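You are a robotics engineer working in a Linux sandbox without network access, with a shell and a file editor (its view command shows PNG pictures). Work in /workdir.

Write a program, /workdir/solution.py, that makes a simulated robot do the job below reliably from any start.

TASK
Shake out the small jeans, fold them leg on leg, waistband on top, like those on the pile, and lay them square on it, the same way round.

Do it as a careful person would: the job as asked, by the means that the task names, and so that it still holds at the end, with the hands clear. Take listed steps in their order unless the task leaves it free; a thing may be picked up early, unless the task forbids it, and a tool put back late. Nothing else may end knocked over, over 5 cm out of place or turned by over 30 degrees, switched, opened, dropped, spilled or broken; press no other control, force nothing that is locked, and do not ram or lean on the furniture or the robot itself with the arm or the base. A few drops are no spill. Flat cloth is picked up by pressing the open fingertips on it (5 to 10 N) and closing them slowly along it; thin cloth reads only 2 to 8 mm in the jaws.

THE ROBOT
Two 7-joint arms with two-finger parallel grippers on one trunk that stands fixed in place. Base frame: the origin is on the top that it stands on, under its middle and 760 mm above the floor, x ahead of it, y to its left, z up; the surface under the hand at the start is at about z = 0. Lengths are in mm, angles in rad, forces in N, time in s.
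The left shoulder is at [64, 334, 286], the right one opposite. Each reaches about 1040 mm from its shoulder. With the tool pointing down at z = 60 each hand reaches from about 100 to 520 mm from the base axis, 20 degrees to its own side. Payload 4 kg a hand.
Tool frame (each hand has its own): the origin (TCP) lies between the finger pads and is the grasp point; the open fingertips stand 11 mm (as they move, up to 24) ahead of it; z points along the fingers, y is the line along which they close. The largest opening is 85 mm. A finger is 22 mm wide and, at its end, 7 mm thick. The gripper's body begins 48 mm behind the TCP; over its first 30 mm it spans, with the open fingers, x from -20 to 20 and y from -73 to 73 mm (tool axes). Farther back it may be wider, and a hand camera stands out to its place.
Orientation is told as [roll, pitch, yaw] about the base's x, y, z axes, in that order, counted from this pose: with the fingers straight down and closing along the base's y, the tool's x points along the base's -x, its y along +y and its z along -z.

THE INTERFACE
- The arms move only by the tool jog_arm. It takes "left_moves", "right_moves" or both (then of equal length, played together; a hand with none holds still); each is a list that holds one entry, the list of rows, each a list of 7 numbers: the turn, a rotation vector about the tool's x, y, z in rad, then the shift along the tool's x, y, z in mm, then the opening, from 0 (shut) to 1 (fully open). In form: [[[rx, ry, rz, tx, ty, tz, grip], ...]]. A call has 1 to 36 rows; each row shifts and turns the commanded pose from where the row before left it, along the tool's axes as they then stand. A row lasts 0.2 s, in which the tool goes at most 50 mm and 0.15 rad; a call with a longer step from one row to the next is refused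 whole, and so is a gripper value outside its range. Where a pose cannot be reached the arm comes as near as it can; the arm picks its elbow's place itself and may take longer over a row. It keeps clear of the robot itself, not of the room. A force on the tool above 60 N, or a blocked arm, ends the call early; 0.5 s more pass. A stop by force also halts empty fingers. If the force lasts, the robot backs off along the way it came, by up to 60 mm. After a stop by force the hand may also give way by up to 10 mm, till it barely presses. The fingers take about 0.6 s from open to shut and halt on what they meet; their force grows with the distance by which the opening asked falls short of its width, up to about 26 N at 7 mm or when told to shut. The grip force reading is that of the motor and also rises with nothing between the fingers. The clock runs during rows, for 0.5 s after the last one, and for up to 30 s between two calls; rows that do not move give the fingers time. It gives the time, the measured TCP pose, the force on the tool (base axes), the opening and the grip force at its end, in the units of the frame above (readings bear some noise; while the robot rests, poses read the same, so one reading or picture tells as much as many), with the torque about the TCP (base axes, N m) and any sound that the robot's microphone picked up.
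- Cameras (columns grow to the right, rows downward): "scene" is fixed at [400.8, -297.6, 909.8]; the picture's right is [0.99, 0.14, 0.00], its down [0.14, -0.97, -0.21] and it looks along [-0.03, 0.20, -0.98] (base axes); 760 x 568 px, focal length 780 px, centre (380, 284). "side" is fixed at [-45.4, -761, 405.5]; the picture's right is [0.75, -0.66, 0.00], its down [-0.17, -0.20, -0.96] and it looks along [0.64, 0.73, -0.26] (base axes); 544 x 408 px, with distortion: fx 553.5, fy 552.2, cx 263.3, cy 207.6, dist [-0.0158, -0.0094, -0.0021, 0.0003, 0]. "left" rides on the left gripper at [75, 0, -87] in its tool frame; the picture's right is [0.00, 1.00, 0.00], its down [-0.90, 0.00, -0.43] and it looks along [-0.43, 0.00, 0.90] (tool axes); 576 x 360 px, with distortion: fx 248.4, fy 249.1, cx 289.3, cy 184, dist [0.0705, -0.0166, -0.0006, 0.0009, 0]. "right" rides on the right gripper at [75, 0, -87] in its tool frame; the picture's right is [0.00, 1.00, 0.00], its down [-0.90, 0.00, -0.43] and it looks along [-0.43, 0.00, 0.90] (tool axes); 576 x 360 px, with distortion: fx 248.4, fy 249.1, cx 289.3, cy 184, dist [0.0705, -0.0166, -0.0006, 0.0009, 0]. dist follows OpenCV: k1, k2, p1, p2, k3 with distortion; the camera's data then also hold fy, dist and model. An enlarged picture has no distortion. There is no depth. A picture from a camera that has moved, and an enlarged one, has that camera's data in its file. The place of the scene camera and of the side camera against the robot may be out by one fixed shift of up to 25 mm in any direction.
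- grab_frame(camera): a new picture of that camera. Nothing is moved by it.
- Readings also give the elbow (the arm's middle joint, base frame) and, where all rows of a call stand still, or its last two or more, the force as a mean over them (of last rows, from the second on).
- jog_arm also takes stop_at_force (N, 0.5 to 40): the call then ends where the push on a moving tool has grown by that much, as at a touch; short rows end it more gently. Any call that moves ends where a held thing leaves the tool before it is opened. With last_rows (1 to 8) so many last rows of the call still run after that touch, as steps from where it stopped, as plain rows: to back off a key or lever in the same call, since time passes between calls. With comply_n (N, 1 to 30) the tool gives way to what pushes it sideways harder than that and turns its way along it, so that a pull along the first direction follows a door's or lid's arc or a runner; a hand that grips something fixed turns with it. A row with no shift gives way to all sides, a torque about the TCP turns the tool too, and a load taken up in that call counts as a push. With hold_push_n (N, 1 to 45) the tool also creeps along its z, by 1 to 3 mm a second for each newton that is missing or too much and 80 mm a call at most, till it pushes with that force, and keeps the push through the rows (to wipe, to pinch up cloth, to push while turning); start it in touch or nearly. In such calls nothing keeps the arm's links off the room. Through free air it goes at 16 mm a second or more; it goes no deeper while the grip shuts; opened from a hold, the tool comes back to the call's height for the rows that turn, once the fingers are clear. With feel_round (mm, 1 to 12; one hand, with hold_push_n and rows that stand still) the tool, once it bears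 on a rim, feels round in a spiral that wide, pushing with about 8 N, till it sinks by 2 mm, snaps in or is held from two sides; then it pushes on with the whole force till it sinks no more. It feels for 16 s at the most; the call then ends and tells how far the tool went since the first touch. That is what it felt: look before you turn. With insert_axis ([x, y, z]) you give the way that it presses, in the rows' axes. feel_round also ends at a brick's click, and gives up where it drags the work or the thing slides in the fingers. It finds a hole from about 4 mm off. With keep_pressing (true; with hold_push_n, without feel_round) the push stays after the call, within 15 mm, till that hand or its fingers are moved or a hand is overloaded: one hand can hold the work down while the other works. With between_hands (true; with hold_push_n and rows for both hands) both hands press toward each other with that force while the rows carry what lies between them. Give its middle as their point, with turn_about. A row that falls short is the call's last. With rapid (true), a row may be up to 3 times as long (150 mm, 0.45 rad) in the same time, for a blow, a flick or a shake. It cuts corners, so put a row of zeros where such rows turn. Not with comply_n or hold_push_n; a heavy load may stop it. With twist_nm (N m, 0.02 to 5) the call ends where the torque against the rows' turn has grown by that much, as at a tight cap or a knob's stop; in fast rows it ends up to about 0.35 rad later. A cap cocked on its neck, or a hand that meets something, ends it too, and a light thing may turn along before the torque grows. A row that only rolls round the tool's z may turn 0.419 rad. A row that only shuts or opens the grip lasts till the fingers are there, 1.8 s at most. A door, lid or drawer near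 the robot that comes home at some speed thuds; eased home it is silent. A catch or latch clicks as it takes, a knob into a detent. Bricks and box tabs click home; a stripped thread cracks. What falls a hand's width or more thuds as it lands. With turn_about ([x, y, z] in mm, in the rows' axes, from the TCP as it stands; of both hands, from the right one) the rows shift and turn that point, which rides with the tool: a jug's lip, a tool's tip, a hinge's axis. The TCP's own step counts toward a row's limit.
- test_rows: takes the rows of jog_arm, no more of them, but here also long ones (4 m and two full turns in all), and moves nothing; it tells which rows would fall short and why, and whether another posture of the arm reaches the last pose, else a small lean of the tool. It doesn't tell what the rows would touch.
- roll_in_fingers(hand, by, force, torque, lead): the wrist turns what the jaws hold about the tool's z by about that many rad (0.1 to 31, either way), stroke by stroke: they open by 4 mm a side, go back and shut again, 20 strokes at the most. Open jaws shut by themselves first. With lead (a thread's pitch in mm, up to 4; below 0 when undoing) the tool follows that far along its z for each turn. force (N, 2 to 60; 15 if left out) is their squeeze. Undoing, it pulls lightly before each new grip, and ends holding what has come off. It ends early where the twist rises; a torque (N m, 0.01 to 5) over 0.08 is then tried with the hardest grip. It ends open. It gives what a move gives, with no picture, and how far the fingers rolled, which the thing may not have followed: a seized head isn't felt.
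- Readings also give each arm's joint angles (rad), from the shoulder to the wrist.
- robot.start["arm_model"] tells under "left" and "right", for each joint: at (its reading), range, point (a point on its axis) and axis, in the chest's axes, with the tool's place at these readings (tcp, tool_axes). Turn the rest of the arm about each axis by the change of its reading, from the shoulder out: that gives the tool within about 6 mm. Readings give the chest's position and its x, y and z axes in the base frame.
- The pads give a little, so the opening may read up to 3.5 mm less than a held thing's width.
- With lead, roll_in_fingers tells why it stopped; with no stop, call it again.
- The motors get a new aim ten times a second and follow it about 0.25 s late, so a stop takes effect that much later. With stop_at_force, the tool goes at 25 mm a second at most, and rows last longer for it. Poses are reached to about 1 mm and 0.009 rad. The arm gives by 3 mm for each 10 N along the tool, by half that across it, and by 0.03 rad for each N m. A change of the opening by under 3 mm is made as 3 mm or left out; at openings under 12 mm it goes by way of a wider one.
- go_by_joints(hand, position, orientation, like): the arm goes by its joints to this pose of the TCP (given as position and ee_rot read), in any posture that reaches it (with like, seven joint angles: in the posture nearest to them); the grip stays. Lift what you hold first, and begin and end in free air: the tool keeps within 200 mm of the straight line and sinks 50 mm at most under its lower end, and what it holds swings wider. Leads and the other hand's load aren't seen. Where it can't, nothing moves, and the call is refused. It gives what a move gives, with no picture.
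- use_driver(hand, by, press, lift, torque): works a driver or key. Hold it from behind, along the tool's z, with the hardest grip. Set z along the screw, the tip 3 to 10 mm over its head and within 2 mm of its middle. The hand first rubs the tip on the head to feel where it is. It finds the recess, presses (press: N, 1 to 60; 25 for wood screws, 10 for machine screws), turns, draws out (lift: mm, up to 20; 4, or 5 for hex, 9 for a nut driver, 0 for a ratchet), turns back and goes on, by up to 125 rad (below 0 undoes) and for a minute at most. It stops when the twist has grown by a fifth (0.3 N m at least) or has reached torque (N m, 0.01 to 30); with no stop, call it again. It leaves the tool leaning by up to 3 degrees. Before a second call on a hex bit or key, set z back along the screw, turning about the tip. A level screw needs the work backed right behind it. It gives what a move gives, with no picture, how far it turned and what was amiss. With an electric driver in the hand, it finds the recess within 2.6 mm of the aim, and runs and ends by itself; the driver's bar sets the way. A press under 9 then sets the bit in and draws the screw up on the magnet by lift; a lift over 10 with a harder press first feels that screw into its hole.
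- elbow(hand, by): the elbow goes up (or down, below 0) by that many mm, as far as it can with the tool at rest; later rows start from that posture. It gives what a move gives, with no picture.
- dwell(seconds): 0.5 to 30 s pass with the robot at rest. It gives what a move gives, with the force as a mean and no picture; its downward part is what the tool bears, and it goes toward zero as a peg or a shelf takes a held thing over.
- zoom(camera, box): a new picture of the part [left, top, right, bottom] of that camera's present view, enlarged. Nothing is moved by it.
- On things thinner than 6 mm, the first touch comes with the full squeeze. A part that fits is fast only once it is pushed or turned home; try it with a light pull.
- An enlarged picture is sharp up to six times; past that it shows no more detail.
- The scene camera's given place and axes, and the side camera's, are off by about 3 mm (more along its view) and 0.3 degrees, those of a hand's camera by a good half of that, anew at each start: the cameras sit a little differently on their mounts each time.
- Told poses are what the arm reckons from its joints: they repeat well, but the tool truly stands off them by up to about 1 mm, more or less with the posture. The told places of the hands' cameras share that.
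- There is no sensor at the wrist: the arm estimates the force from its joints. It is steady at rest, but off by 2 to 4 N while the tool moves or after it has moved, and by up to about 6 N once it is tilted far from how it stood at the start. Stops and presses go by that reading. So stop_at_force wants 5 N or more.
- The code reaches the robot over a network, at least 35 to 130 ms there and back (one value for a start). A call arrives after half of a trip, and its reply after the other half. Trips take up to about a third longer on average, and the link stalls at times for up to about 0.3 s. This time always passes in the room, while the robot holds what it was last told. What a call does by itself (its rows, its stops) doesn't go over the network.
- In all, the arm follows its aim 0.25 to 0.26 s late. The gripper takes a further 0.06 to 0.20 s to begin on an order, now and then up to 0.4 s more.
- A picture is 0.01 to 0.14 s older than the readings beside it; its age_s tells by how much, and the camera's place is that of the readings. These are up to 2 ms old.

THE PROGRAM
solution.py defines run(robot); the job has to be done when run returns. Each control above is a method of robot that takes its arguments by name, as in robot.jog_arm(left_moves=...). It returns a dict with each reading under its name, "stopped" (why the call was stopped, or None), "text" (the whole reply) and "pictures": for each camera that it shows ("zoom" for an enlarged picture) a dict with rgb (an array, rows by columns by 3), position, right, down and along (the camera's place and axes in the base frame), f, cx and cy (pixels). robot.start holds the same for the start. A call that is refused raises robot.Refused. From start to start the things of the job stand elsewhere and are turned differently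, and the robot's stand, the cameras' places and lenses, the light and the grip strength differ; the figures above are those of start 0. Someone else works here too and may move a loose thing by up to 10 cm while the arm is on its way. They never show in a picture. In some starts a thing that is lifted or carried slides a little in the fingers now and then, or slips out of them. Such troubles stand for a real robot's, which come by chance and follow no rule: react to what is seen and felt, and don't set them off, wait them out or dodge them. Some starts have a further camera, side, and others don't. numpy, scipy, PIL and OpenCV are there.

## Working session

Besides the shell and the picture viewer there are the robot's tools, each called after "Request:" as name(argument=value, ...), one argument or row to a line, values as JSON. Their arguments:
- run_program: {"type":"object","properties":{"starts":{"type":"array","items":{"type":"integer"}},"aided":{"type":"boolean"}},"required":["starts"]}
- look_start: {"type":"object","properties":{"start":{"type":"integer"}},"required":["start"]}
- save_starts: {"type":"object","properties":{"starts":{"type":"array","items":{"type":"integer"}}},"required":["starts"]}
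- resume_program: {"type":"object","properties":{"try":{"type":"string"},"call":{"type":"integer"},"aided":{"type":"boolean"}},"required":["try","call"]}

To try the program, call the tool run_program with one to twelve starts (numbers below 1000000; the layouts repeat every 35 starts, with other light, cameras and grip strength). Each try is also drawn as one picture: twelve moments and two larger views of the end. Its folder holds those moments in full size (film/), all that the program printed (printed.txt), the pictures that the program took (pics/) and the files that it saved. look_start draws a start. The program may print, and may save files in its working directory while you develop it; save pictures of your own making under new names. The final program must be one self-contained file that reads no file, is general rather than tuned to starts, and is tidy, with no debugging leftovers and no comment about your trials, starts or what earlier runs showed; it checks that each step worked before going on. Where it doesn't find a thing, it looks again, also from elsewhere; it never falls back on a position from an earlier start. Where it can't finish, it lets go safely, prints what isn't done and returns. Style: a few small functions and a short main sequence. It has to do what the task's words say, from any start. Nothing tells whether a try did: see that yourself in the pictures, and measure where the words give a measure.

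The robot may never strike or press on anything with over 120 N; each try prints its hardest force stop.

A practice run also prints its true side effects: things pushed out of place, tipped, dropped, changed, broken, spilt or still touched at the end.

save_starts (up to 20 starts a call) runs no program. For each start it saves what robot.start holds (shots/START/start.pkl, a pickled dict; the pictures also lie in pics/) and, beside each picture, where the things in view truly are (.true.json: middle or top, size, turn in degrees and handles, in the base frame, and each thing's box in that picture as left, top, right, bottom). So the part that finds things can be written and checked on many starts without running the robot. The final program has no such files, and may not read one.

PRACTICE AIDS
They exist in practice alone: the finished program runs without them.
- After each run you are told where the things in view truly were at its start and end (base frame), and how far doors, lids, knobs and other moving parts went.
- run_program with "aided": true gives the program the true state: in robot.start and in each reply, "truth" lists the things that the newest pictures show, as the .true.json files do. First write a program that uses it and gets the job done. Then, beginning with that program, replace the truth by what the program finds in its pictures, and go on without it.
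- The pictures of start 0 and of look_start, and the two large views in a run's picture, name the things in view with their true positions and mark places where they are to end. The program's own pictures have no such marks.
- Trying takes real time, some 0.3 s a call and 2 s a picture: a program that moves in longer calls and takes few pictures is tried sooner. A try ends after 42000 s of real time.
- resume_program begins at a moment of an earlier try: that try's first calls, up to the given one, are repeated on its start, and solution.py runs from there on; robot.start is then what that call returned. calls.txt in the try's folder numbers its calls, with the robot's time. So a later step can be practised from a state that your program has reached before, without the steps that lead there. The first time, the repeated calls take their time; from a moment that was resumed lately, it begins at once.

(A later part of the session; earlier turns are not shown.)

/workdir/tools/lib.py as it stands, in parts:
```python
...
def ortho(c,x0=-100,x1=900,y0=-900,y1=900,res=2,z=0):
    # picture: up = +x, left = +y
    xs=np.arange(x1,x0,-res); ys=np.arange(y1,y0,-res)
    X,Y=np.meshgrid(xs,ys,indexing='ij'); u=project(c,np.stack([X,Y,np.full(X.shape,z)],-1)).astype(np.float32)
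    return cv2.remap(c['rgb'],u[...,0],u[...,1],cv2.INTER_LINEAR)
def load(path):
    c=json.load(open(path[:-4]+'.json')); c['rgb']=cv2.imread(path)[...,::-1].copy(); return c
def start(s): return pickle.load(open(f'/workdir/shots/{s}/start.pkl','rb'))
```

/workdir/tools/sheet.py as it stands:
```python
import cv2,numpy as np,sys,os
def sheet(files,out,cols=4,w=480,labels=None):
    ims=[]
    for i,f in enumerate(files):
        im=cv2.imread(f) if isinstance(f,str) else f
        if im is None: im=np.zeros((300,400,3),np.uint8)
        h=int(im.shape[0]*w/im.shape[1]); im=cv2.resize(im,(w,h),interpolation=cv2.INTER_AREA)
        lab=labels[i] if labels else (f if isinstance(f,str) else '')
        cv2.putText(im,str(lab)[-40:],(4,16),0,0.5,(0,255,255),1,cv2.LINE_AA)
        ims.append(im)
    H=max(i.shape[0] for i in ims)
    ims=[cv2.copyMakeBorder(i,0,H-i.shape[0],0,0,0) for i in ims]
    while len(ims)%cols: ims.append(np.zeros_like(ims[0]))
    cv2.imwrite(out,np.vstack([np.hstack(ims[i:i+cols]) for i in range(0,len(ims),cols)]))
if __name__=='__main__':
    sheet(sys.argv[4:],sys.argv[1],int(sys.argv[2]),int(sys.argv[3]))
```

```bash
cd /workdir; f=""; for s in 3 10 13 15 16 19 24 27 28 31 33 34; do x=$(ls runs/007_start$s/pics/*_side.png 2>/dev/null | sed -n 2p); f="$f $x"; done; python3 tools/sheet.py viz/s7side.png 4 500 $f; echo $f; f=""; for s in 3 10 13 15 16 19 24 27 28 31 33 34; do x=$(ls runs/007_start$s/pics/*_left.png 2>/dev/null | sed -n 3p); f="$f $x"; done; python3 tools/sheet.py viz/s7left.png 4 500 $f
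```

```text
runs/007_start3/pics/023_side.png runs/007_start10/pics/024_side.png runs/007_start13/pics/024_side.png runs/007_start15/pics/023_side.png runs/007_start16/pics/024_side.png runs/007_start19/pics/023_side.png runs/007_start24/pics/024_side.png runs/007_start27/pics/024_side.png runs/007_start28/pics/023_side.png runs/007_start31/pics/023_side.png runs/007_start33/pics/024_side.png runs/007_start34/pics/024_side.png
```

View /workdir/viz/s7side.png

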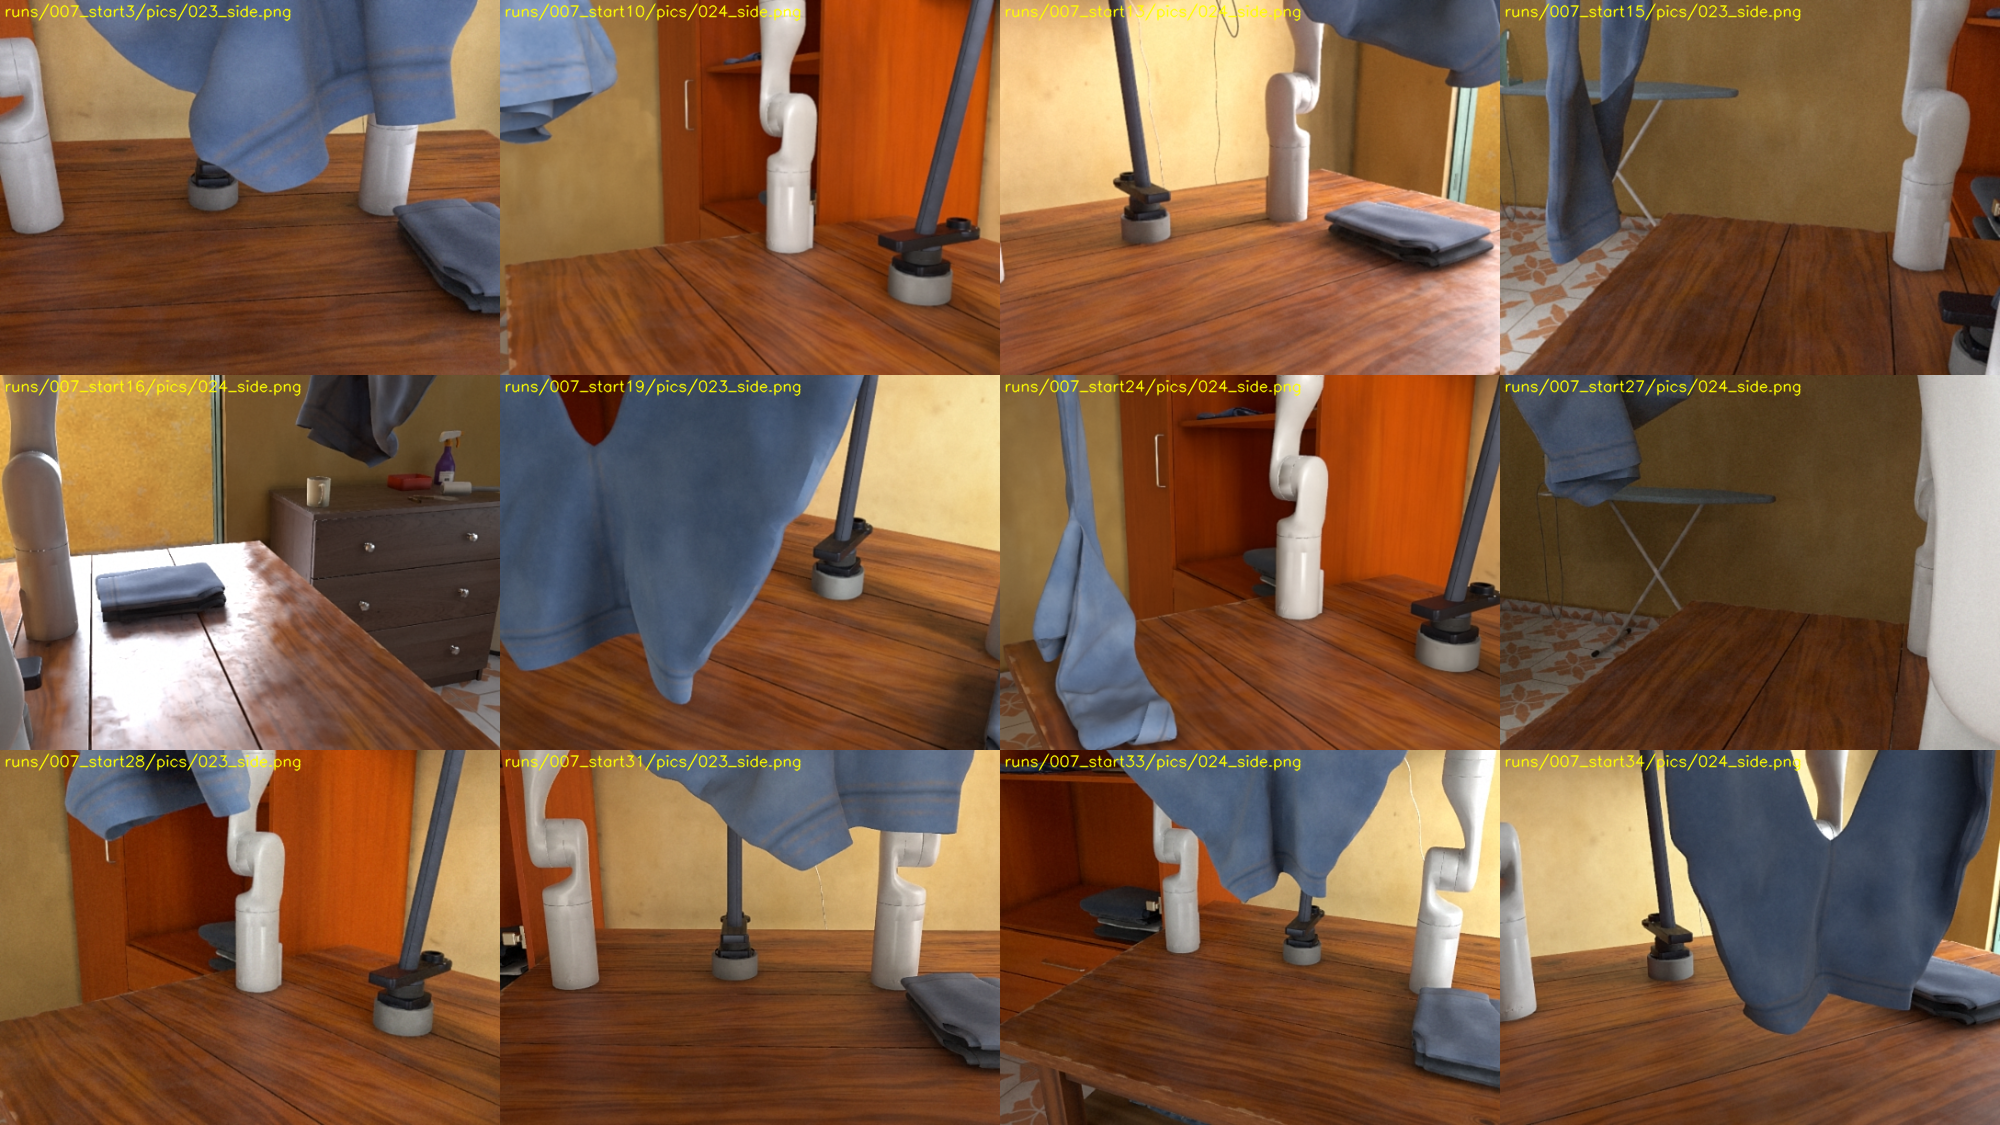

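View /workdir/viz/s7left.png

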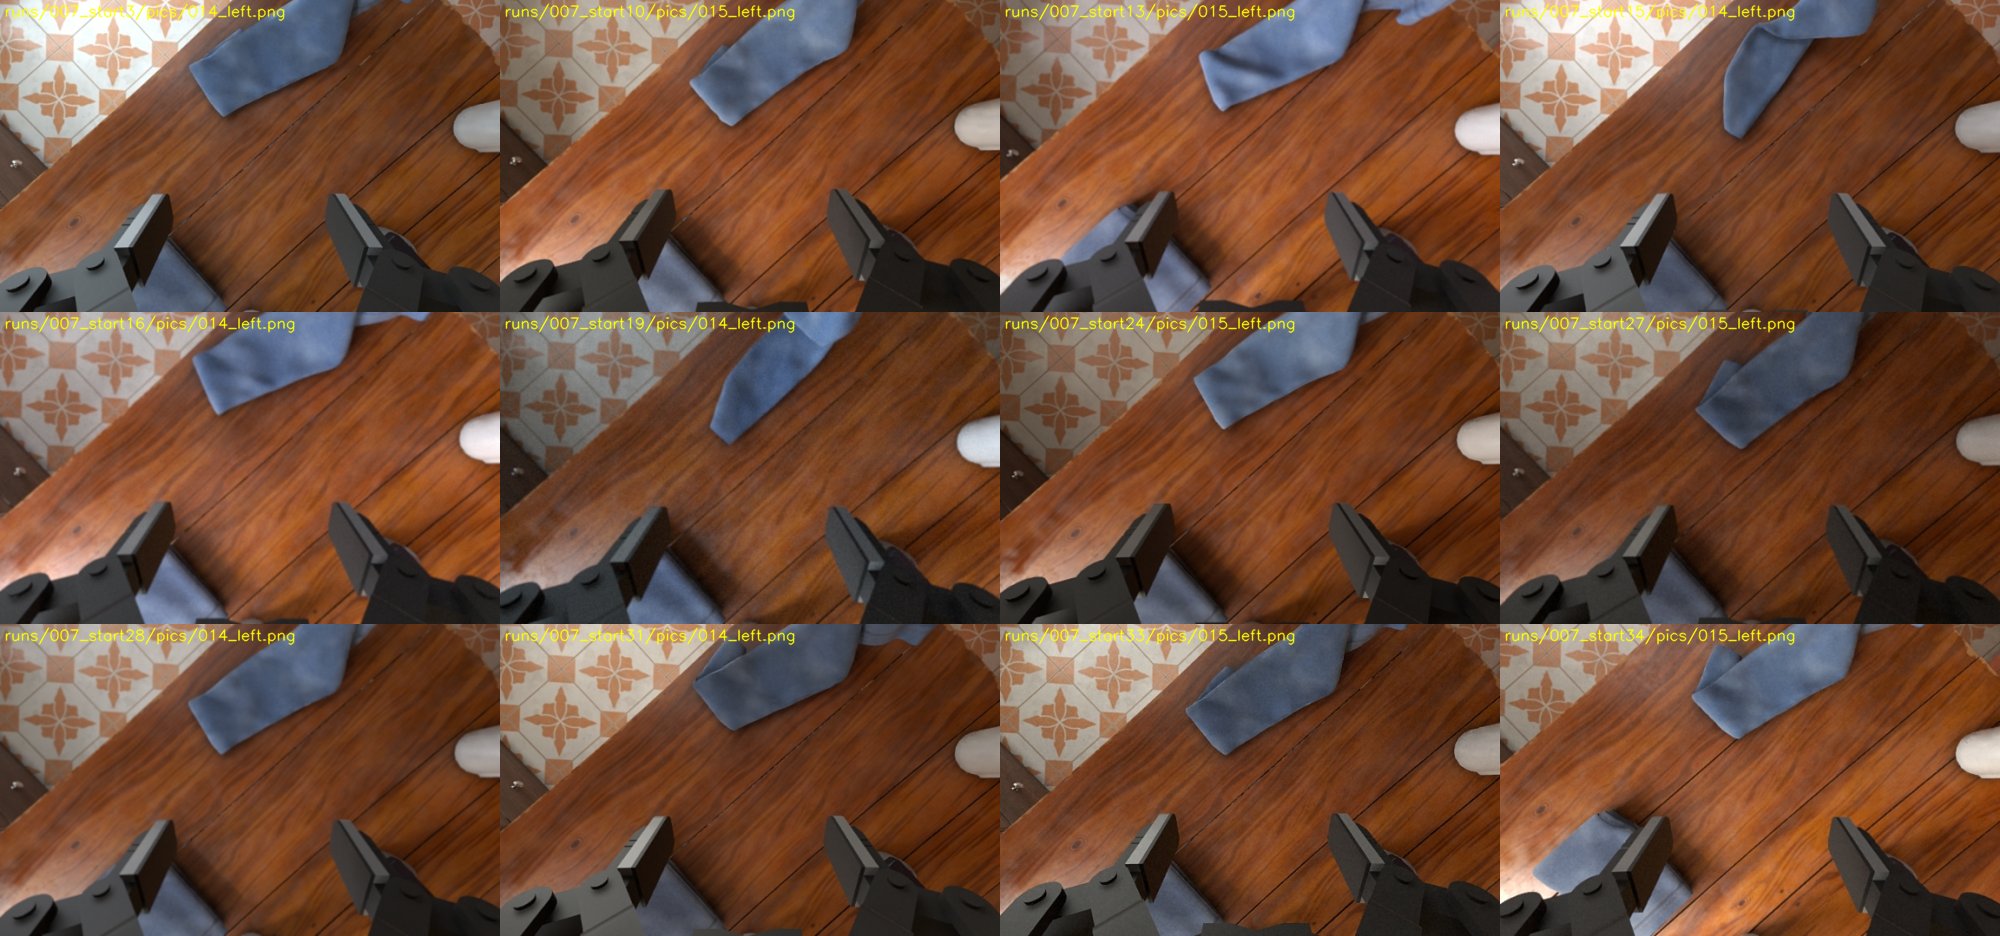

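View /workdir/start0/pics/000_scene.png

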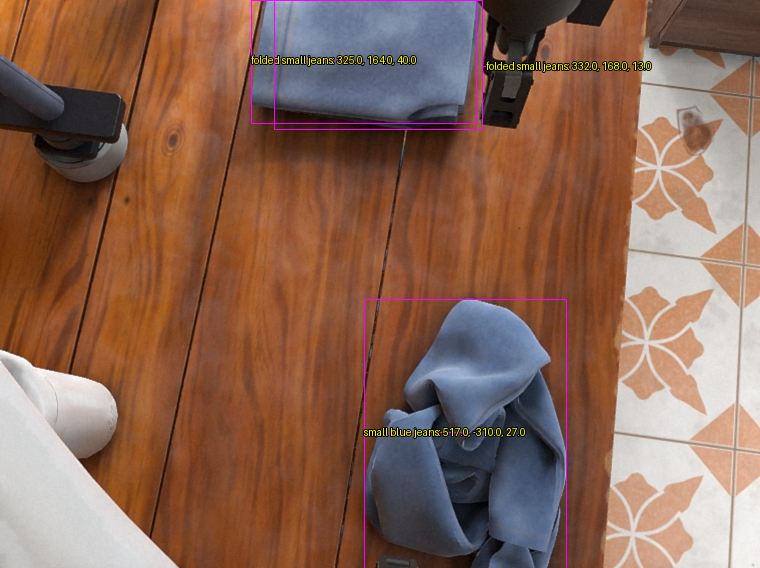

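```bash
cd /workdir; for s in 3 10 28 34 15; do echo "== $s"; grep -E "pinch|  T |lift2|tail" runs/007_start$s/printed.txt | sed -E 's/q\[[^]]*\]//g; s/F\[[^]]*\]//g; s/.corners.:\s*\[\[[^k]*top_z/top_z/' | cut -c1-260 | head -12; done; python3 - <<'E'
import json,glob
for s in range(35):
    th={}
    for f in glob.glob(f'/workdir/shots/{s}/pics/*.true.json'):
        for t in json.load(open(f))['things']: th[tuple(t['centre'])]=t
    p=[t for t in th.values() if 'folded' in t['name'] and t['centre'][2]>25]; j=[t for t in th.values() if 'blue' in t['name']]
    print(s,p[0]['centre'][:2] if p else None,j[0]['centre'][:2] if j else None,end=' | ')
E
```

```text
== 3
    T {'centre': [449,-60,27],top_z': 106,'own_corners': [[464,-216,19],[515,-113,24],[519,15,10],[452,-82,6]],'lies_open': 0.26,'neck': [443,-19,2]}
    T {'centre': [449,-60,27],top_z': 106,'own_corners': [[464,-216,19],[515,-113,24],[519,15,10],[452,-82,6]],'lies_open': 0.26,'neck': [443,-19,2]}
#7 [28.0s/848] pinch l:[286,367,380] w85.1   r:[476,-200,28] w6.8   
#9 [34.0s/1115] tail l:[317,94,380] w85.1   r:[403,-300,739] w5.5   
    T {'centre': [448,-220,222],top_z': 746,'own_corners': [[407,-299,712],[520,-59,2],[523,-269,5],[363,-347,65]],'lies_open': 0.25,'neck': [420,-283,27]}
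#14 [41.6s/1449] pinch l:[521,-81,33] w8.4   r:[403,-299,740] w5.5   
#15 [45.8s/1689] lift2 l:[529,90,793] w6.8   r:[525,-211,799] w5.5   
    T {'centre': [575,-17,590],top_z': 805,'own_corners': [[545,-220,786],[560,69,760],[659,100,374],[642,-14,332]],'lies_open': 0.21,'neck': [607,56,358]}
    T {'centre': [245,22,20],top_z': 71,'own_corners': [[298,-143,14],[173,108,11],[292,176,12],[328,65,1]],'lies_open': 0.34,'neck': [261,105,2]}
#27 [73.1s/2693] pinch l:[283,148,37] w4.0   r:[308,31,36] w7.2   
    T {'centre': [282,24,16],top_z': 73,'own_corners': [[324,-116,13],[227,98,10],[393,91,14],[363,43,1]],'lies_open': 0.32,'neck': [312,94,2]}
    T {'centre': [282,24,16],top_z': 73,'own_corners': [[324,-116,13],[227,98,10],[393,91,14],[363,43,1]],'lies_open': 0.32,'neck': [312,94,2]}
== 10
    T {'centre': [456,-16,27],top_z': 106,'own_corners': [[489,-169,19],[528,-62,24],[518,66,10],[462,-37,6]],'lies_open': 0.26,'neck': [446,24,2]}
    T {'centre': [456,-16,27],top_z': 106,'own_corners': [[489,-169,19],[528,-62,24],[518,66,10],[462,-37,6]],'lies_open': 0.26,'neck': [446,24,2]}
#7 [28.5s/860] pinch l:[286,367,380] w85.2   r:[499,-152,29] w7.2   
#10 [39.6s/1329] tail l:[318,93,379] w85.2   r:[399,-300,739] w4.3   
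    T {'centre': [444,-218,230],top_z': 749,'own_corners': [[404,-298,717],[533,-14,2],[522,-277,1],[371,-328,73]],'lies_open': 0.25,'neck': [432,-294,37]}
#15 [47.6s/1721] pinch l:[533,-35,33] w8.8   r:[399,-299,739] w4.3   
#16 [51.0s/1914] lift2 l:[529,88,794] w7.6   r:[526,-211,801] w4.3   
    T {'centre': [545,-10,571],top_z': 808,'own_corners': [[544,-216,789],[557,77,772],[577,86,308],[533,-7,274]],'lies_open': 0.2,'neck': [490,61,311]}
    T {'centre': [279,11,27],top_z': 116,'own_corners': [[288,-154,18],[266,127,75],[359,166,11],[394,44,1]],'lies_open': 0.33,'neck': [341,91,3]}
#28 [75.3s/2530] pinch l:[338,198,38] w0.0   r:[371,11,33] w7.6   
    T {'centre': [280,2,31],top_z': 126,'own_corners': [[296,-149,18],[277,97,52],[372,132,5],[391,39,88]],'lies_open': 0.32,'neck': [361,60,51]}
    T {'centre': [280,2,32],top_z': 126,'own_corners': [[296,-149,18],[277,97,52],[372,132,5],[391,39,88]],'lies_open': 0.32,'neck': [361,60,51]}
== 28
    T {'centre': [463,-60,27],top_z': 106,'own_corners': [[474,-215,19],[527,-115,24],[536,13,10],[465,-81,6]],'lies_open': 0.26,'neck': [459,-18,2]}
    T {'centre': [463,-60,27],top_z': 106,'own_corners': [[474,-215,19],[527,-115,24],[536,13,10],[465,-81,6]],'lies_open': 0.26,'neck': [459,-18,2]}
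#7 [27.4s/809] pinch l:[286,367,380] w85.0   r:[486,-199,29] w7.0   
#9 [33.5s/1062] tail l:[318,94,381] w85.0   r:[402,-300,739] w5.5   
    T {'centre': [446,-208,224],top_z': 746,'own_corners': [[402,-298,714],[509,-41,2],[514,-256,3],[398,-354,65]],'lies_open': 0.24,'neck': [419,-270,30]}
#14 [41.6s/1437] pinch l:[511,-62,32] w8.6   r:[402,-299,739] w5.5   
#15 [45.3s/1610] lift2 l:[525,241,795] w4.3   r:[525,-361,801] w5.5   
    T {'centre': [553,56,593],top_z': 802,'own_corners': [[541,-376,792],[602,182,536],[540,224,364],[581,119,345]],'lies_open': 0.23,'neck': [513,134,371]}
    T {'centre': [260,21,25],top_z': 122,'own_corners': [[321,-158,11],[272,48,46],[304,210,9],[353,117,1]],'lies_open': 0.27,'neck': [282,142,2]}
#27 [70.7s/2441] pinch l:[291,180,33] w0.0   r:[328,62,33] w0.0   
    T {'centre': [263,23,20],top_z': 64,'own_corners': [[321,-158,11],[280,52,34],[302,212,6],[354,119,2]],'lies_open': 0.27,'neck': [280,144,2]}
    T {'centre': [263,23,20],top_z': 64,'own_corners': [[321,-158,11],[280,51,34],[302,211,6],[354,119,2]],'lies_open': 0.27,'neck': [280,143,2]}
== 34
    T {'centre': [575,-35,27],top_z': 106,'own_corners': [[572,-191,19],[634,-96,24],[654,31,10],[576,-57,6]],'lies_open': 0.26,'neck': [575,6,2]}
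    T {'centre': [575,-35,27],top_z': 106,'own_corners': [[572,-191,19],[634,-96,24],[654,31,10],[576,-57,6]],'lies_open': 0.26,'neck': [575,6,2]}
#7 [33.4s/1045] pinch l:[386,370,380] w85.3   r:[586,-176,29] w7.2   
#10 [45.7s/1586] tail l:[319,93,381] w85.3   r:[402,-298,740] w5.8   
    T {'centre': [448,-227,225],top_z': 747,'own_corners': [[407,-297,712],[573,-48,1],[528,-292,3],[352,-353,71]],'lies_open': 0.25,'neck': [424,-299,28]}
#15 [59.0s/2172] pinch l:[576,-67,29] w6.5   r:[402,-298,740] w5.8   
#16 [63.4s/2307] lift2 l:[543,160,793] w3.2   r:[540,-282,799] w5.8   
    T {'centre': [566,-32,474],top_z': 802,'own_corners': [[561,-294,787],[547,141,778],[583,87,119],[559,-119,137]],'lies_open': 0.12,'neck': [548,-14,134]}
    T {'centre': [307,-18,16],top_z': 68,'own_corners': [[311,-152,38],[303,183,33],[553,25,14],[499,-97,3]],'lies_open': 0.48,'neck': [502,6,4]}
#28 [86.1s/2655] pinch l:[539,24,122] w0.0   r:[502,-87,124] w0.0   
    T {'centre': [307,-18,16],top_z': 68,'own_corners': [[311,-152,38],[303,183,33],[553,25,14],[499,-97,3]],'lies_open': 0.48,'neck': [502,6,4]}
    T {'centre': [307,-18,16],top_z': 68,'own_corners': [[311,-152,38],[303,183,33],[553,25,14],[499,-97,3]],'lies_open': 0.48,'neck': [502,6,4]}
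== 15
    T {'centre': [448,-47,27],top_z': 106,'own_corners': [[433,-203,19],[502,-113,24],[532,12,10],[447,-69,6]],'lies_open': 0.26,'neck': [451,-6,2]}
    T {'centre': [448,-47,27],top_z': 106,'own_corners': [[433,-203,19],[502,-113,24],[532,12,10],[447,-69,6]],'lies_open': 0.26,'neck': [451,-6,2]}
#7 [27.8s/808] pinch l:[286,366,380] w85.2   r:[448,-187,29] w6.4   
#9 [34.0s/1092] tail l:[318,93,380] w85.2   r:[402,-300,738] w4.4   
    T {'centre': [448,-247,272],top_z': 754,'own_corners': [[409,-299,708],[423,22,2],[510,-297,46],[399,-393,153]],'lies_open': 0.24,'neck': [433,-319,101]}
#14 [41.4s/1421] pinch l:[424,1,30] w9.2   r:[402,-300,739] w4.4   
#15 [44.7s/1590] lift2 l:[527,91,794] w8.4   r:[526,-210,800] w4.4   
    T {'centre': [540,-30,501],top_z': 806,'own_corners': [[551,-219,785],[550,77,782],[525,130,176],[580,-86,145]],'lies_open': 0.16,'neck': [559,22,160]}
    T {'centre': [289,-33,16],top_z': 59,'own_corners': [[310,-167,12],[267,106,16],[393,99,5],[498,-84,3]],'lies_open': 0.48,'neck': [474,4,6]}
#27 [76.8s/2620] pinch l:[391,84,29] w6.8   r:[480,-79,27] w6.8   
    T {'centre': [467,-72,458],top_z': 781,'own_corners': [[455,-155,102],[497,-35,129],[480,4,744],[474,-149,753]],'lies_open': 09,'neck': [475,-75,733]}
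    T {'centre': [468,-71,458],top_z': 781,'own_corners': [[462,-153,102],[498,-31,129],[480,4,744],[474,-149,753]],'lies_open': 09,'neck': [475,-75,733]}
0 [325.0, 164.0] [517.0, -310.0] | 1 [475.0, 414.0] [641.0, -54.0] | 2 [425.0, 464.0] [599.0, 26.0] | 3 [275.0, 414.0] [449.0, -60.0] | 4 [275.0, 364.0] [485.0, -39.0] | 5 [375.0, 364.0] [558.0, -97.0] | 6 [487.0, 98.0] [272.0, -352.0] | 7 [425.0, 164.0] [612.0, -302.0] | 8 [325.0, 464.0] [522.0, 4.0] | 9 [325.0, 464.0] [507.0, 26.0] | 10 [275.0, 414.0] [456.0, -16.0] | 11 [475.0, 414.0] [653.0, -60.0] | 12 [425.0, 64.0] [599.0, -412.0] | 13 [325.0, 414.0] [518.0, -37.0] | 14 [475.0, 414.0] [650.0, -41.0] | 15 [275.0, 414.0] [448.0, -47.0] | 16 [275.0, 414.0] [479.0, -65.0] | 17 [325.0, 464.0] [524.0, 29.0] | 18 [425.0, 464.0] [625.0, -13.0] | 19 [275.0, 414.0] [454.0, -35.0] | 20 [325.0, 364.0] [533.0, -56.0] | 21 [275.0, 314.0] [454.0, -111.0] | 22 [275.0, 364.0] [453.0, -44.0] | 23 [225.0, 164.0] [376.0, -286.0] | 24 [275.0, 414.0] [463.0, -43.0] | 25 [475.0, 214.0] [644.0, -233.0] | 26 [325.0, 464.0] [496.0, 51.0] | 27 [275.0, 414.0] [422.0, -30.0] | 28 [275.0, 414.0] [463.0, -60.0] | 29 [325.0, 364.0] [543.0, -66.0] | 30 [475.0, 114.0] [659.0, -317.0] | 31 [275.0, 414.0] [490.0, -39.0] | 32 [425.0, 364.0] [606.0, -66.0] | 33 [275.0, 414.0] [466.0, -29.0] | 34 [375.0, 414.0] [575.0, -35.0] | 
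```

```bash
cd /workdir; ls runs/007_start24/pics/*.png runs/004_start3/pics/*.png runs/005_start3/pics/*.png runs/006_start24/pics/*.png | tr '\n' ' '; python3 - <<'E'
import sys; sys.path.insert(0,'tools')
from sheet import sheet; import glob
f=[sorted(glob.glob(f'runs/007_start{s}/pics/*_scene.png'))[1] for s in (3,10,15,19,34,24)]
f+=sorted(glob.glob('runs/007_start24/pics/*_scene.png'))[2:4]+sorted(glob.glob('runs/007_start24/pics/*_right.png'))[2:3]
sheet(f,'viz/a.png',3,620)
E
```

```text
runs/004_start3/pics/000_left.png runs/004_start3/pics/000_right.png runs/004_start3/pics/000_scene.png runs/004_start3/pics/000_side.png runs/004_start3/pics/003_right.png runs/004_start3/pics/007_right.png runs/004_start3/pics/009_left.png runs/004_start3/pics/010_side.png runs/004_start3/pics/013_left.png runs/004_start3/pics/014_side.png runs/004_start3/pics/015_scene.png runs/004_start3/pics/016_right.png runs/005_start3/pics/017_right.png runs/005_start3/pics/019_left.png runs/005_start3/pics/020_scene.png runs/006_start24/pics/000_left.png runs/006_start24/pics/000_right.png runs/006_start24/pics/000_scene.png runs/006_start24/pics/000_side.png runs/007_start24/pics/000_left.png runs/007_start24/pics/000_right.png runs/007_start24/pics/000_scene.png runs/007_start24/pics/000_side.png runs/007_start24/pics/005_left.png runs/007_start24/pics/006_right.png runs/007_start24/pics/015_left.png runs/007_start24/pics/016_scene.png runs/007_start24/pics/024_side.png runs/007_start24/pics/025_scene.png runs/007_start24/pics/030_left.png runs/007_start24/pics/031_right.png runs/007_start24/pics/032_scene.png runs/007_start24/pics/040_side.png runs/007_start24/pics/041_scene.png runs/007_start24/pics/043_side.png runs/007_start24/pics/044_scene.png 
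```

View /workdir/viz/a.png

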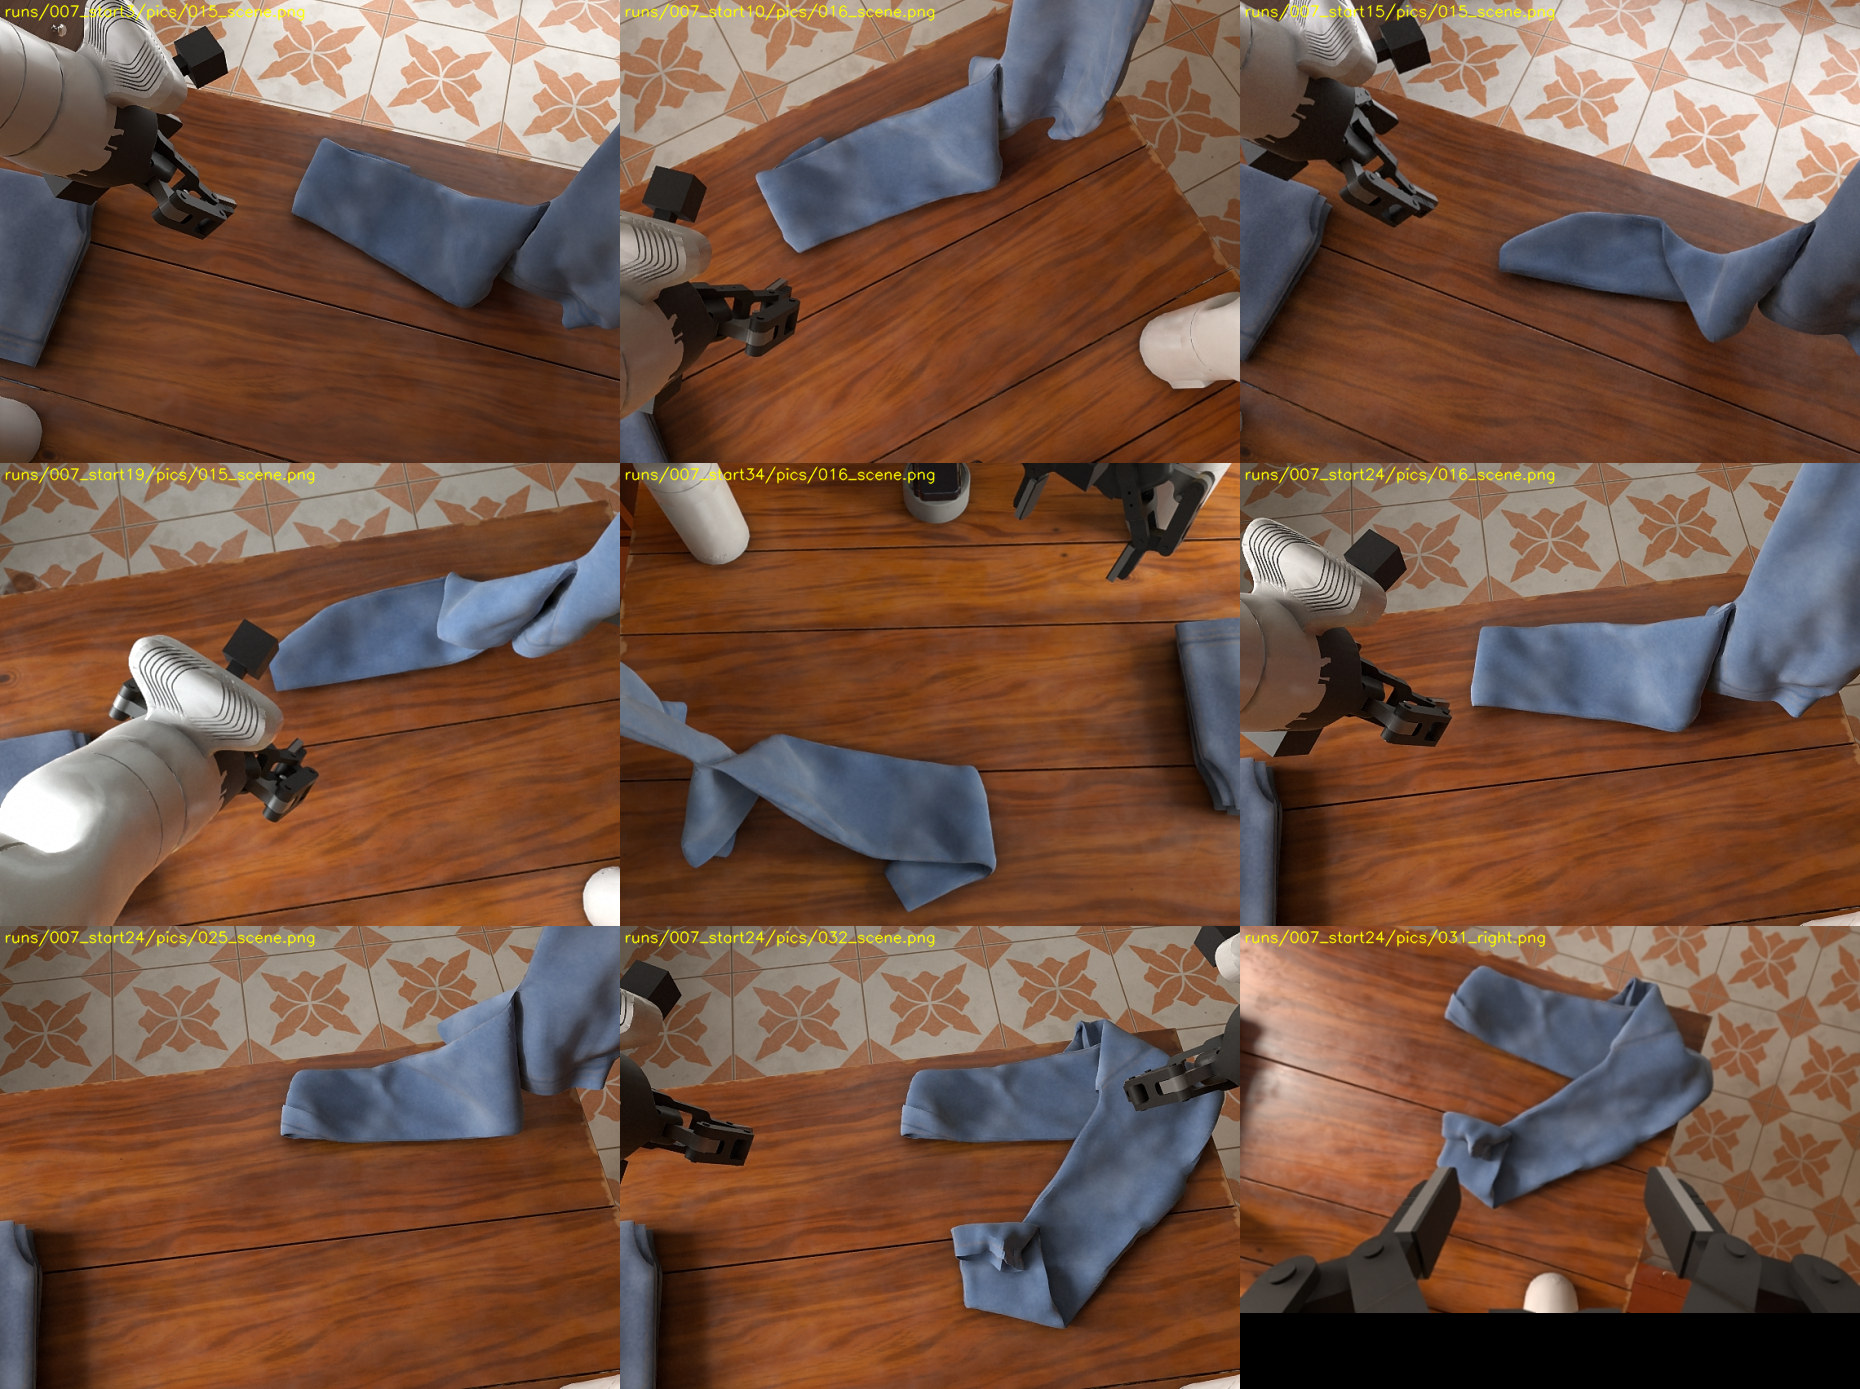

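```bash
cd /workdir; python3 - <<'E'
import sys; sys.path.insert(0,'tools')
from lib import *; from sheet import sheet; import glob
ims=[];L=[]
for s in (3,10,13,15,16,19,24,27,28,31,33,34):
    f=sorted(glob.glob(f'runs/007_start{s}/pics/*_scene.png'))[3]
    c=load(f); ims.append(ortho(c,100,640,-330,330,1,10)[...,::-1].copy()); L.append(s)
sheet(ims,'viz/a.png',4,500,L)
E
```

```text
(no output)
```

View /workdir/viz/a.png

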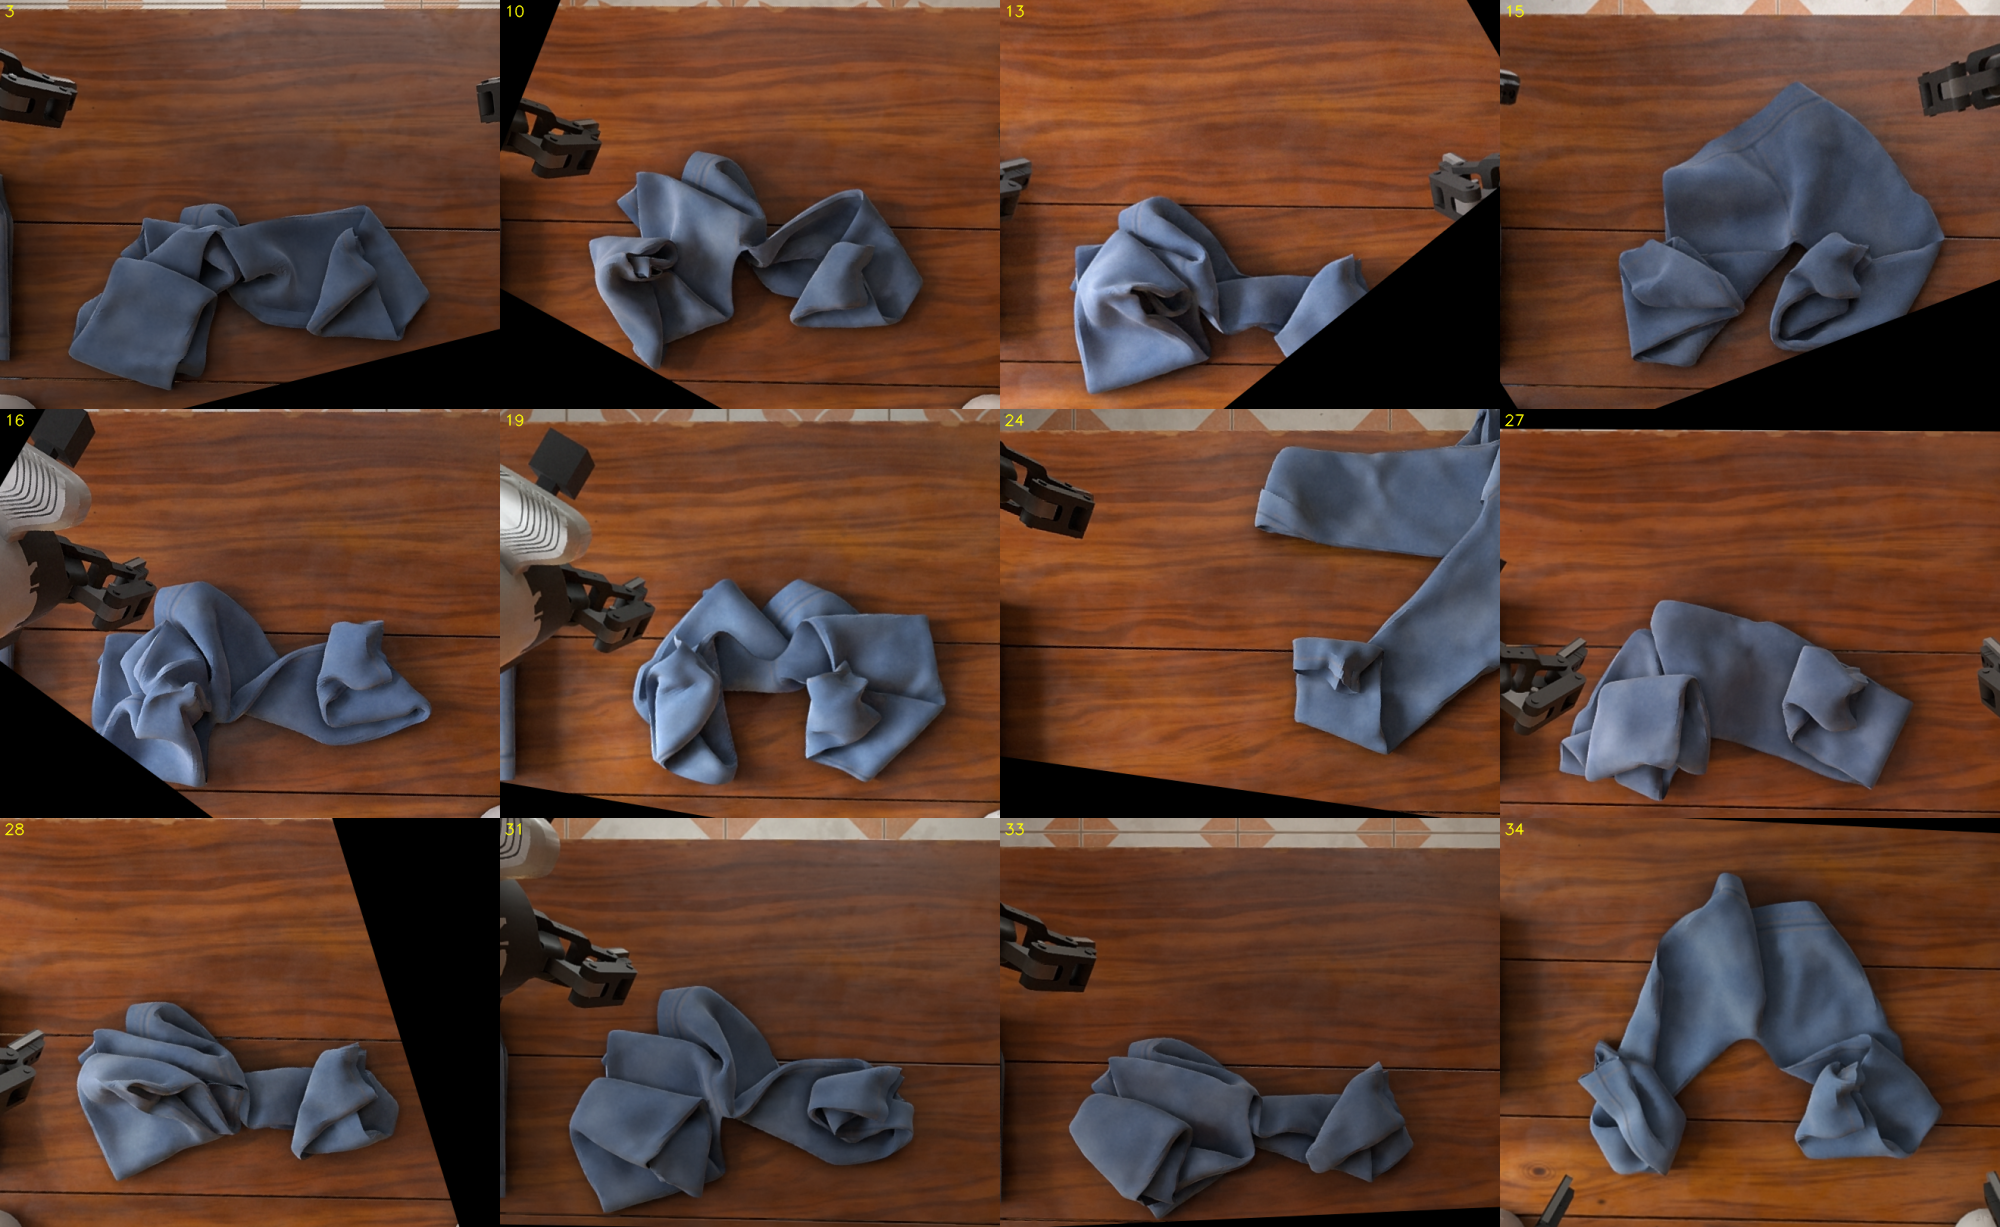

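```bash
cd /workdir; python3 tools/sheet.py viz/a.png 3 620 runs/004_start3/pics/{003_right,007_right,009_left,010_side,013_left,014_side}.png runs/005_start3/pics/{017_right,019_left,020_scene}.png; cut -c1-230 runs/007_start34/printed.txt | grep -v "  T" | sed -E 's/F\[[^]]*\]//g' | head -24; python3 -c "
import pickle;s=pickle.load(open('shots/3/start.pkl','rb'));print(s['arm_model']['left']['range'])"
```

```text
variant 7 Wed Dec 30 04:54:44 2026
#1 [8.1s/38] home l:[386,370,380] w85.3  q[-0.2,-0.3,-0.1,1.9,-0.0,1.0,0.1] r:[417,-194,330] w85.3  q[-0.3,0.3,-0.9,1.6,0.2,1.4,2.6] 
#2 [16.2s/73] home l:[386,370,380] w85.3  q[-0.2,-0.3,-0.1,1.9,-0.0,1.0,0.1] r:[479,-89,380] w85.3  q[0.5,0.1,0.0,1.6,-0.0,1.0,0.0] 
#5 [18.7s/89] over l:[386,370,380] w85.3  q[-0.2,-0.3,-0.1,1.9,-0.0,1.0,0.1] r:[584,-175,147] w60.5  q[0.4,0.7,0.2,1.4,-0.2,1.1,-0.2] 
#6 [20.7s/200] down l:[386,370,380] w85.3  q[-0.2,-0.3,-0.1,1.9,-0.0,1.0,0.1] r:[584,-177,37] w60.5  q[0.4,0.9,0.2,1.5,-0.2,0.8,-0.2] 
#7 [33.4s/1045] pinch l:[386,370,380] w85.3  q[-0.2,-0.3,-0.1,1.9,-0.0,1.0,0.1] r:[586,-176,29] w7.2  q[0.4,0.9,0.2,1.5,-0.2,0.8,-0.1] 
#8 [38.0s/1261] lift l:[290,330,379] w85.3  q[-0.2,-0.5,-0.1,2.1,-0.1,1.2,0.1] r:[401,20,1006] w6.1  q[0.5,0.0,-0.3,0.6,0.0,0.8,-0.0] 
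#9 [42.6s/1454] shake l:[290,330,379] w85.3  q[-0.2,-0.5,-0.1,2.1,-0.1,1.2,0.1] r:[401,20,1006] w6.1  q[0.5,0.0,-0.3,0.6,0.0,0.8,-0.0] 
#10 [45.7s/1586] tail l:[319,93,381] w85.3  q[0.1,-0.2,-0.4,1.9,-0.2,1.0,0.2] r:[402,-298,740] w5.8  q[0.2,-0.1,0.1,0.7,0.0,1.8,-0.1] 
#13 [49.3s/1742] over l:[573,-68,142] w60.5  q[0.6,1.0,-0.2,0.9,0.2,1.3,-0.8] r:[402,-298,740] w5.8  q[0.2,-0.1,0.1,0.7,0.0,1.8,-0.1] 
#14 [50.7s/1804] down l:[573,-68,30] w60.5  q[0.6,1.1,-0.2,1.0,0.2,1.1,-0.8] r:[402,-298,740] w5.8  q[0.2,-0.1,0.1,0.7,0.0,1.8,-0.1] 
#15 [59.0s/2172] pinch l:[576,-67,29] w6.5  q[0.6,1.1,-0.2,1.0,0.2,1.1,-0.8] r:[402,-298,740] w5.8  q[0.2,-0.1,0.1,0.7,0.0,1.8,-0.1] 
#16 [63.4s/2307] lift2 l:[543,160,793] w3.2  q[-0.0,0.1,-0.5,0.6,0.1,1.4,1.2] r:[540,-282,799] w5.8  q[0.2,0.0,0.1,0.6,-0.0,1.4,1.5] 
#17 [69.9s/2467] shake l:[542,161,793] w3.2  q[-0.1,0.1,-0.5,0.6,0.1,1.4,1.2] r:[539,-282,799] w6.1  q[0.2,0.1,0.1,0.6,-0.0,1.4,1.5] 
#20 [75.2s/2581] lay l:[259,112,121] w3.2  q[0.3,0.4,-0.6,2.2,0.4,0.6,0.3] r:[261,-141,120] w5.8  q[0.4,0.3,-0.4,2.3,0.2,0.6,0.6] 
#21 [76.5s/2609] drop l:[259,112,121] w51.1  q[0.3,0.4,-0.7,2.2,0.4,0.6,0.4] r:[261,-140,120] w51.1  q[0.5,0.3,-0.4,2.3,0.2,0.6,0.6] 
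#22 [78.8s/2627] look l:[365,156,380] w85.3  q[-0.1,-0.2,-0.4,1.9,-0.2,1.0,0.2] r:[356,-249,379] w85.3  q[0.1,-0.3,-0.1,2.0,-0.0,1.1,0.1] 
#26 [82.2s/2641] over l:[540,26,140] w55.1  q[0.1,0.9,-0.8,1.4,0.6,1.1,1.0] r:[503,-89,140] w55.1  q[0.0,0.7,-0.7,1.6,0.4,1.0,0.3] 
#27 [83.0s/2644] down l:[539,24,139] w55.1  q[0.1,0.9,-0.8,1.4,0.6,1.1,1.0] r:[503,-88,140] w55.1  q[-0.0,0.7,-0.7,1.6,0.4,0.9,0.3] stopped in row 1 (left hand): the arm was blocked (hand on the other
#28 [86.1s/2655] pinch l:[539,24,122] w0.0  q[0.1,0.9,-0.8,1.4,0.6,1.0,1.0] r:[502,-87,124] w0.0  q[0.0,0.7,-0.7,1.6,0.4,0.9,0.3] 
#29 [87.0s/2660] lift3 l:[540,27,146] w0.0  q[0.1,0.9,-0.8,1.4,0.6,1.1,1.1] r:[501,-88,149] w0.0  q[0.0,0.7,-0.7,1.6,0.4,1.0,0.3]  !!left hand out of reach, approached as far as the arm can:row 1 (
#30 [90.0s/2669] shake l:[540,26,146] w0.0  q[0.1,0.8,-0.8,1.4,0.5,1.1,1.1] r:[502,-87,150] w0.0  q[0.0,0.7,-0.7,1.6,0.4,1.0,0.3] 
[[-3.05433, 3.05433], [-2.19911, 2.19911], [-3.05433, 3.05433], [0.03491, 2.53073], [-3.05433, 3.05433], [-2.04204, 2.04204], [-3.05433, 3.05433]]
```

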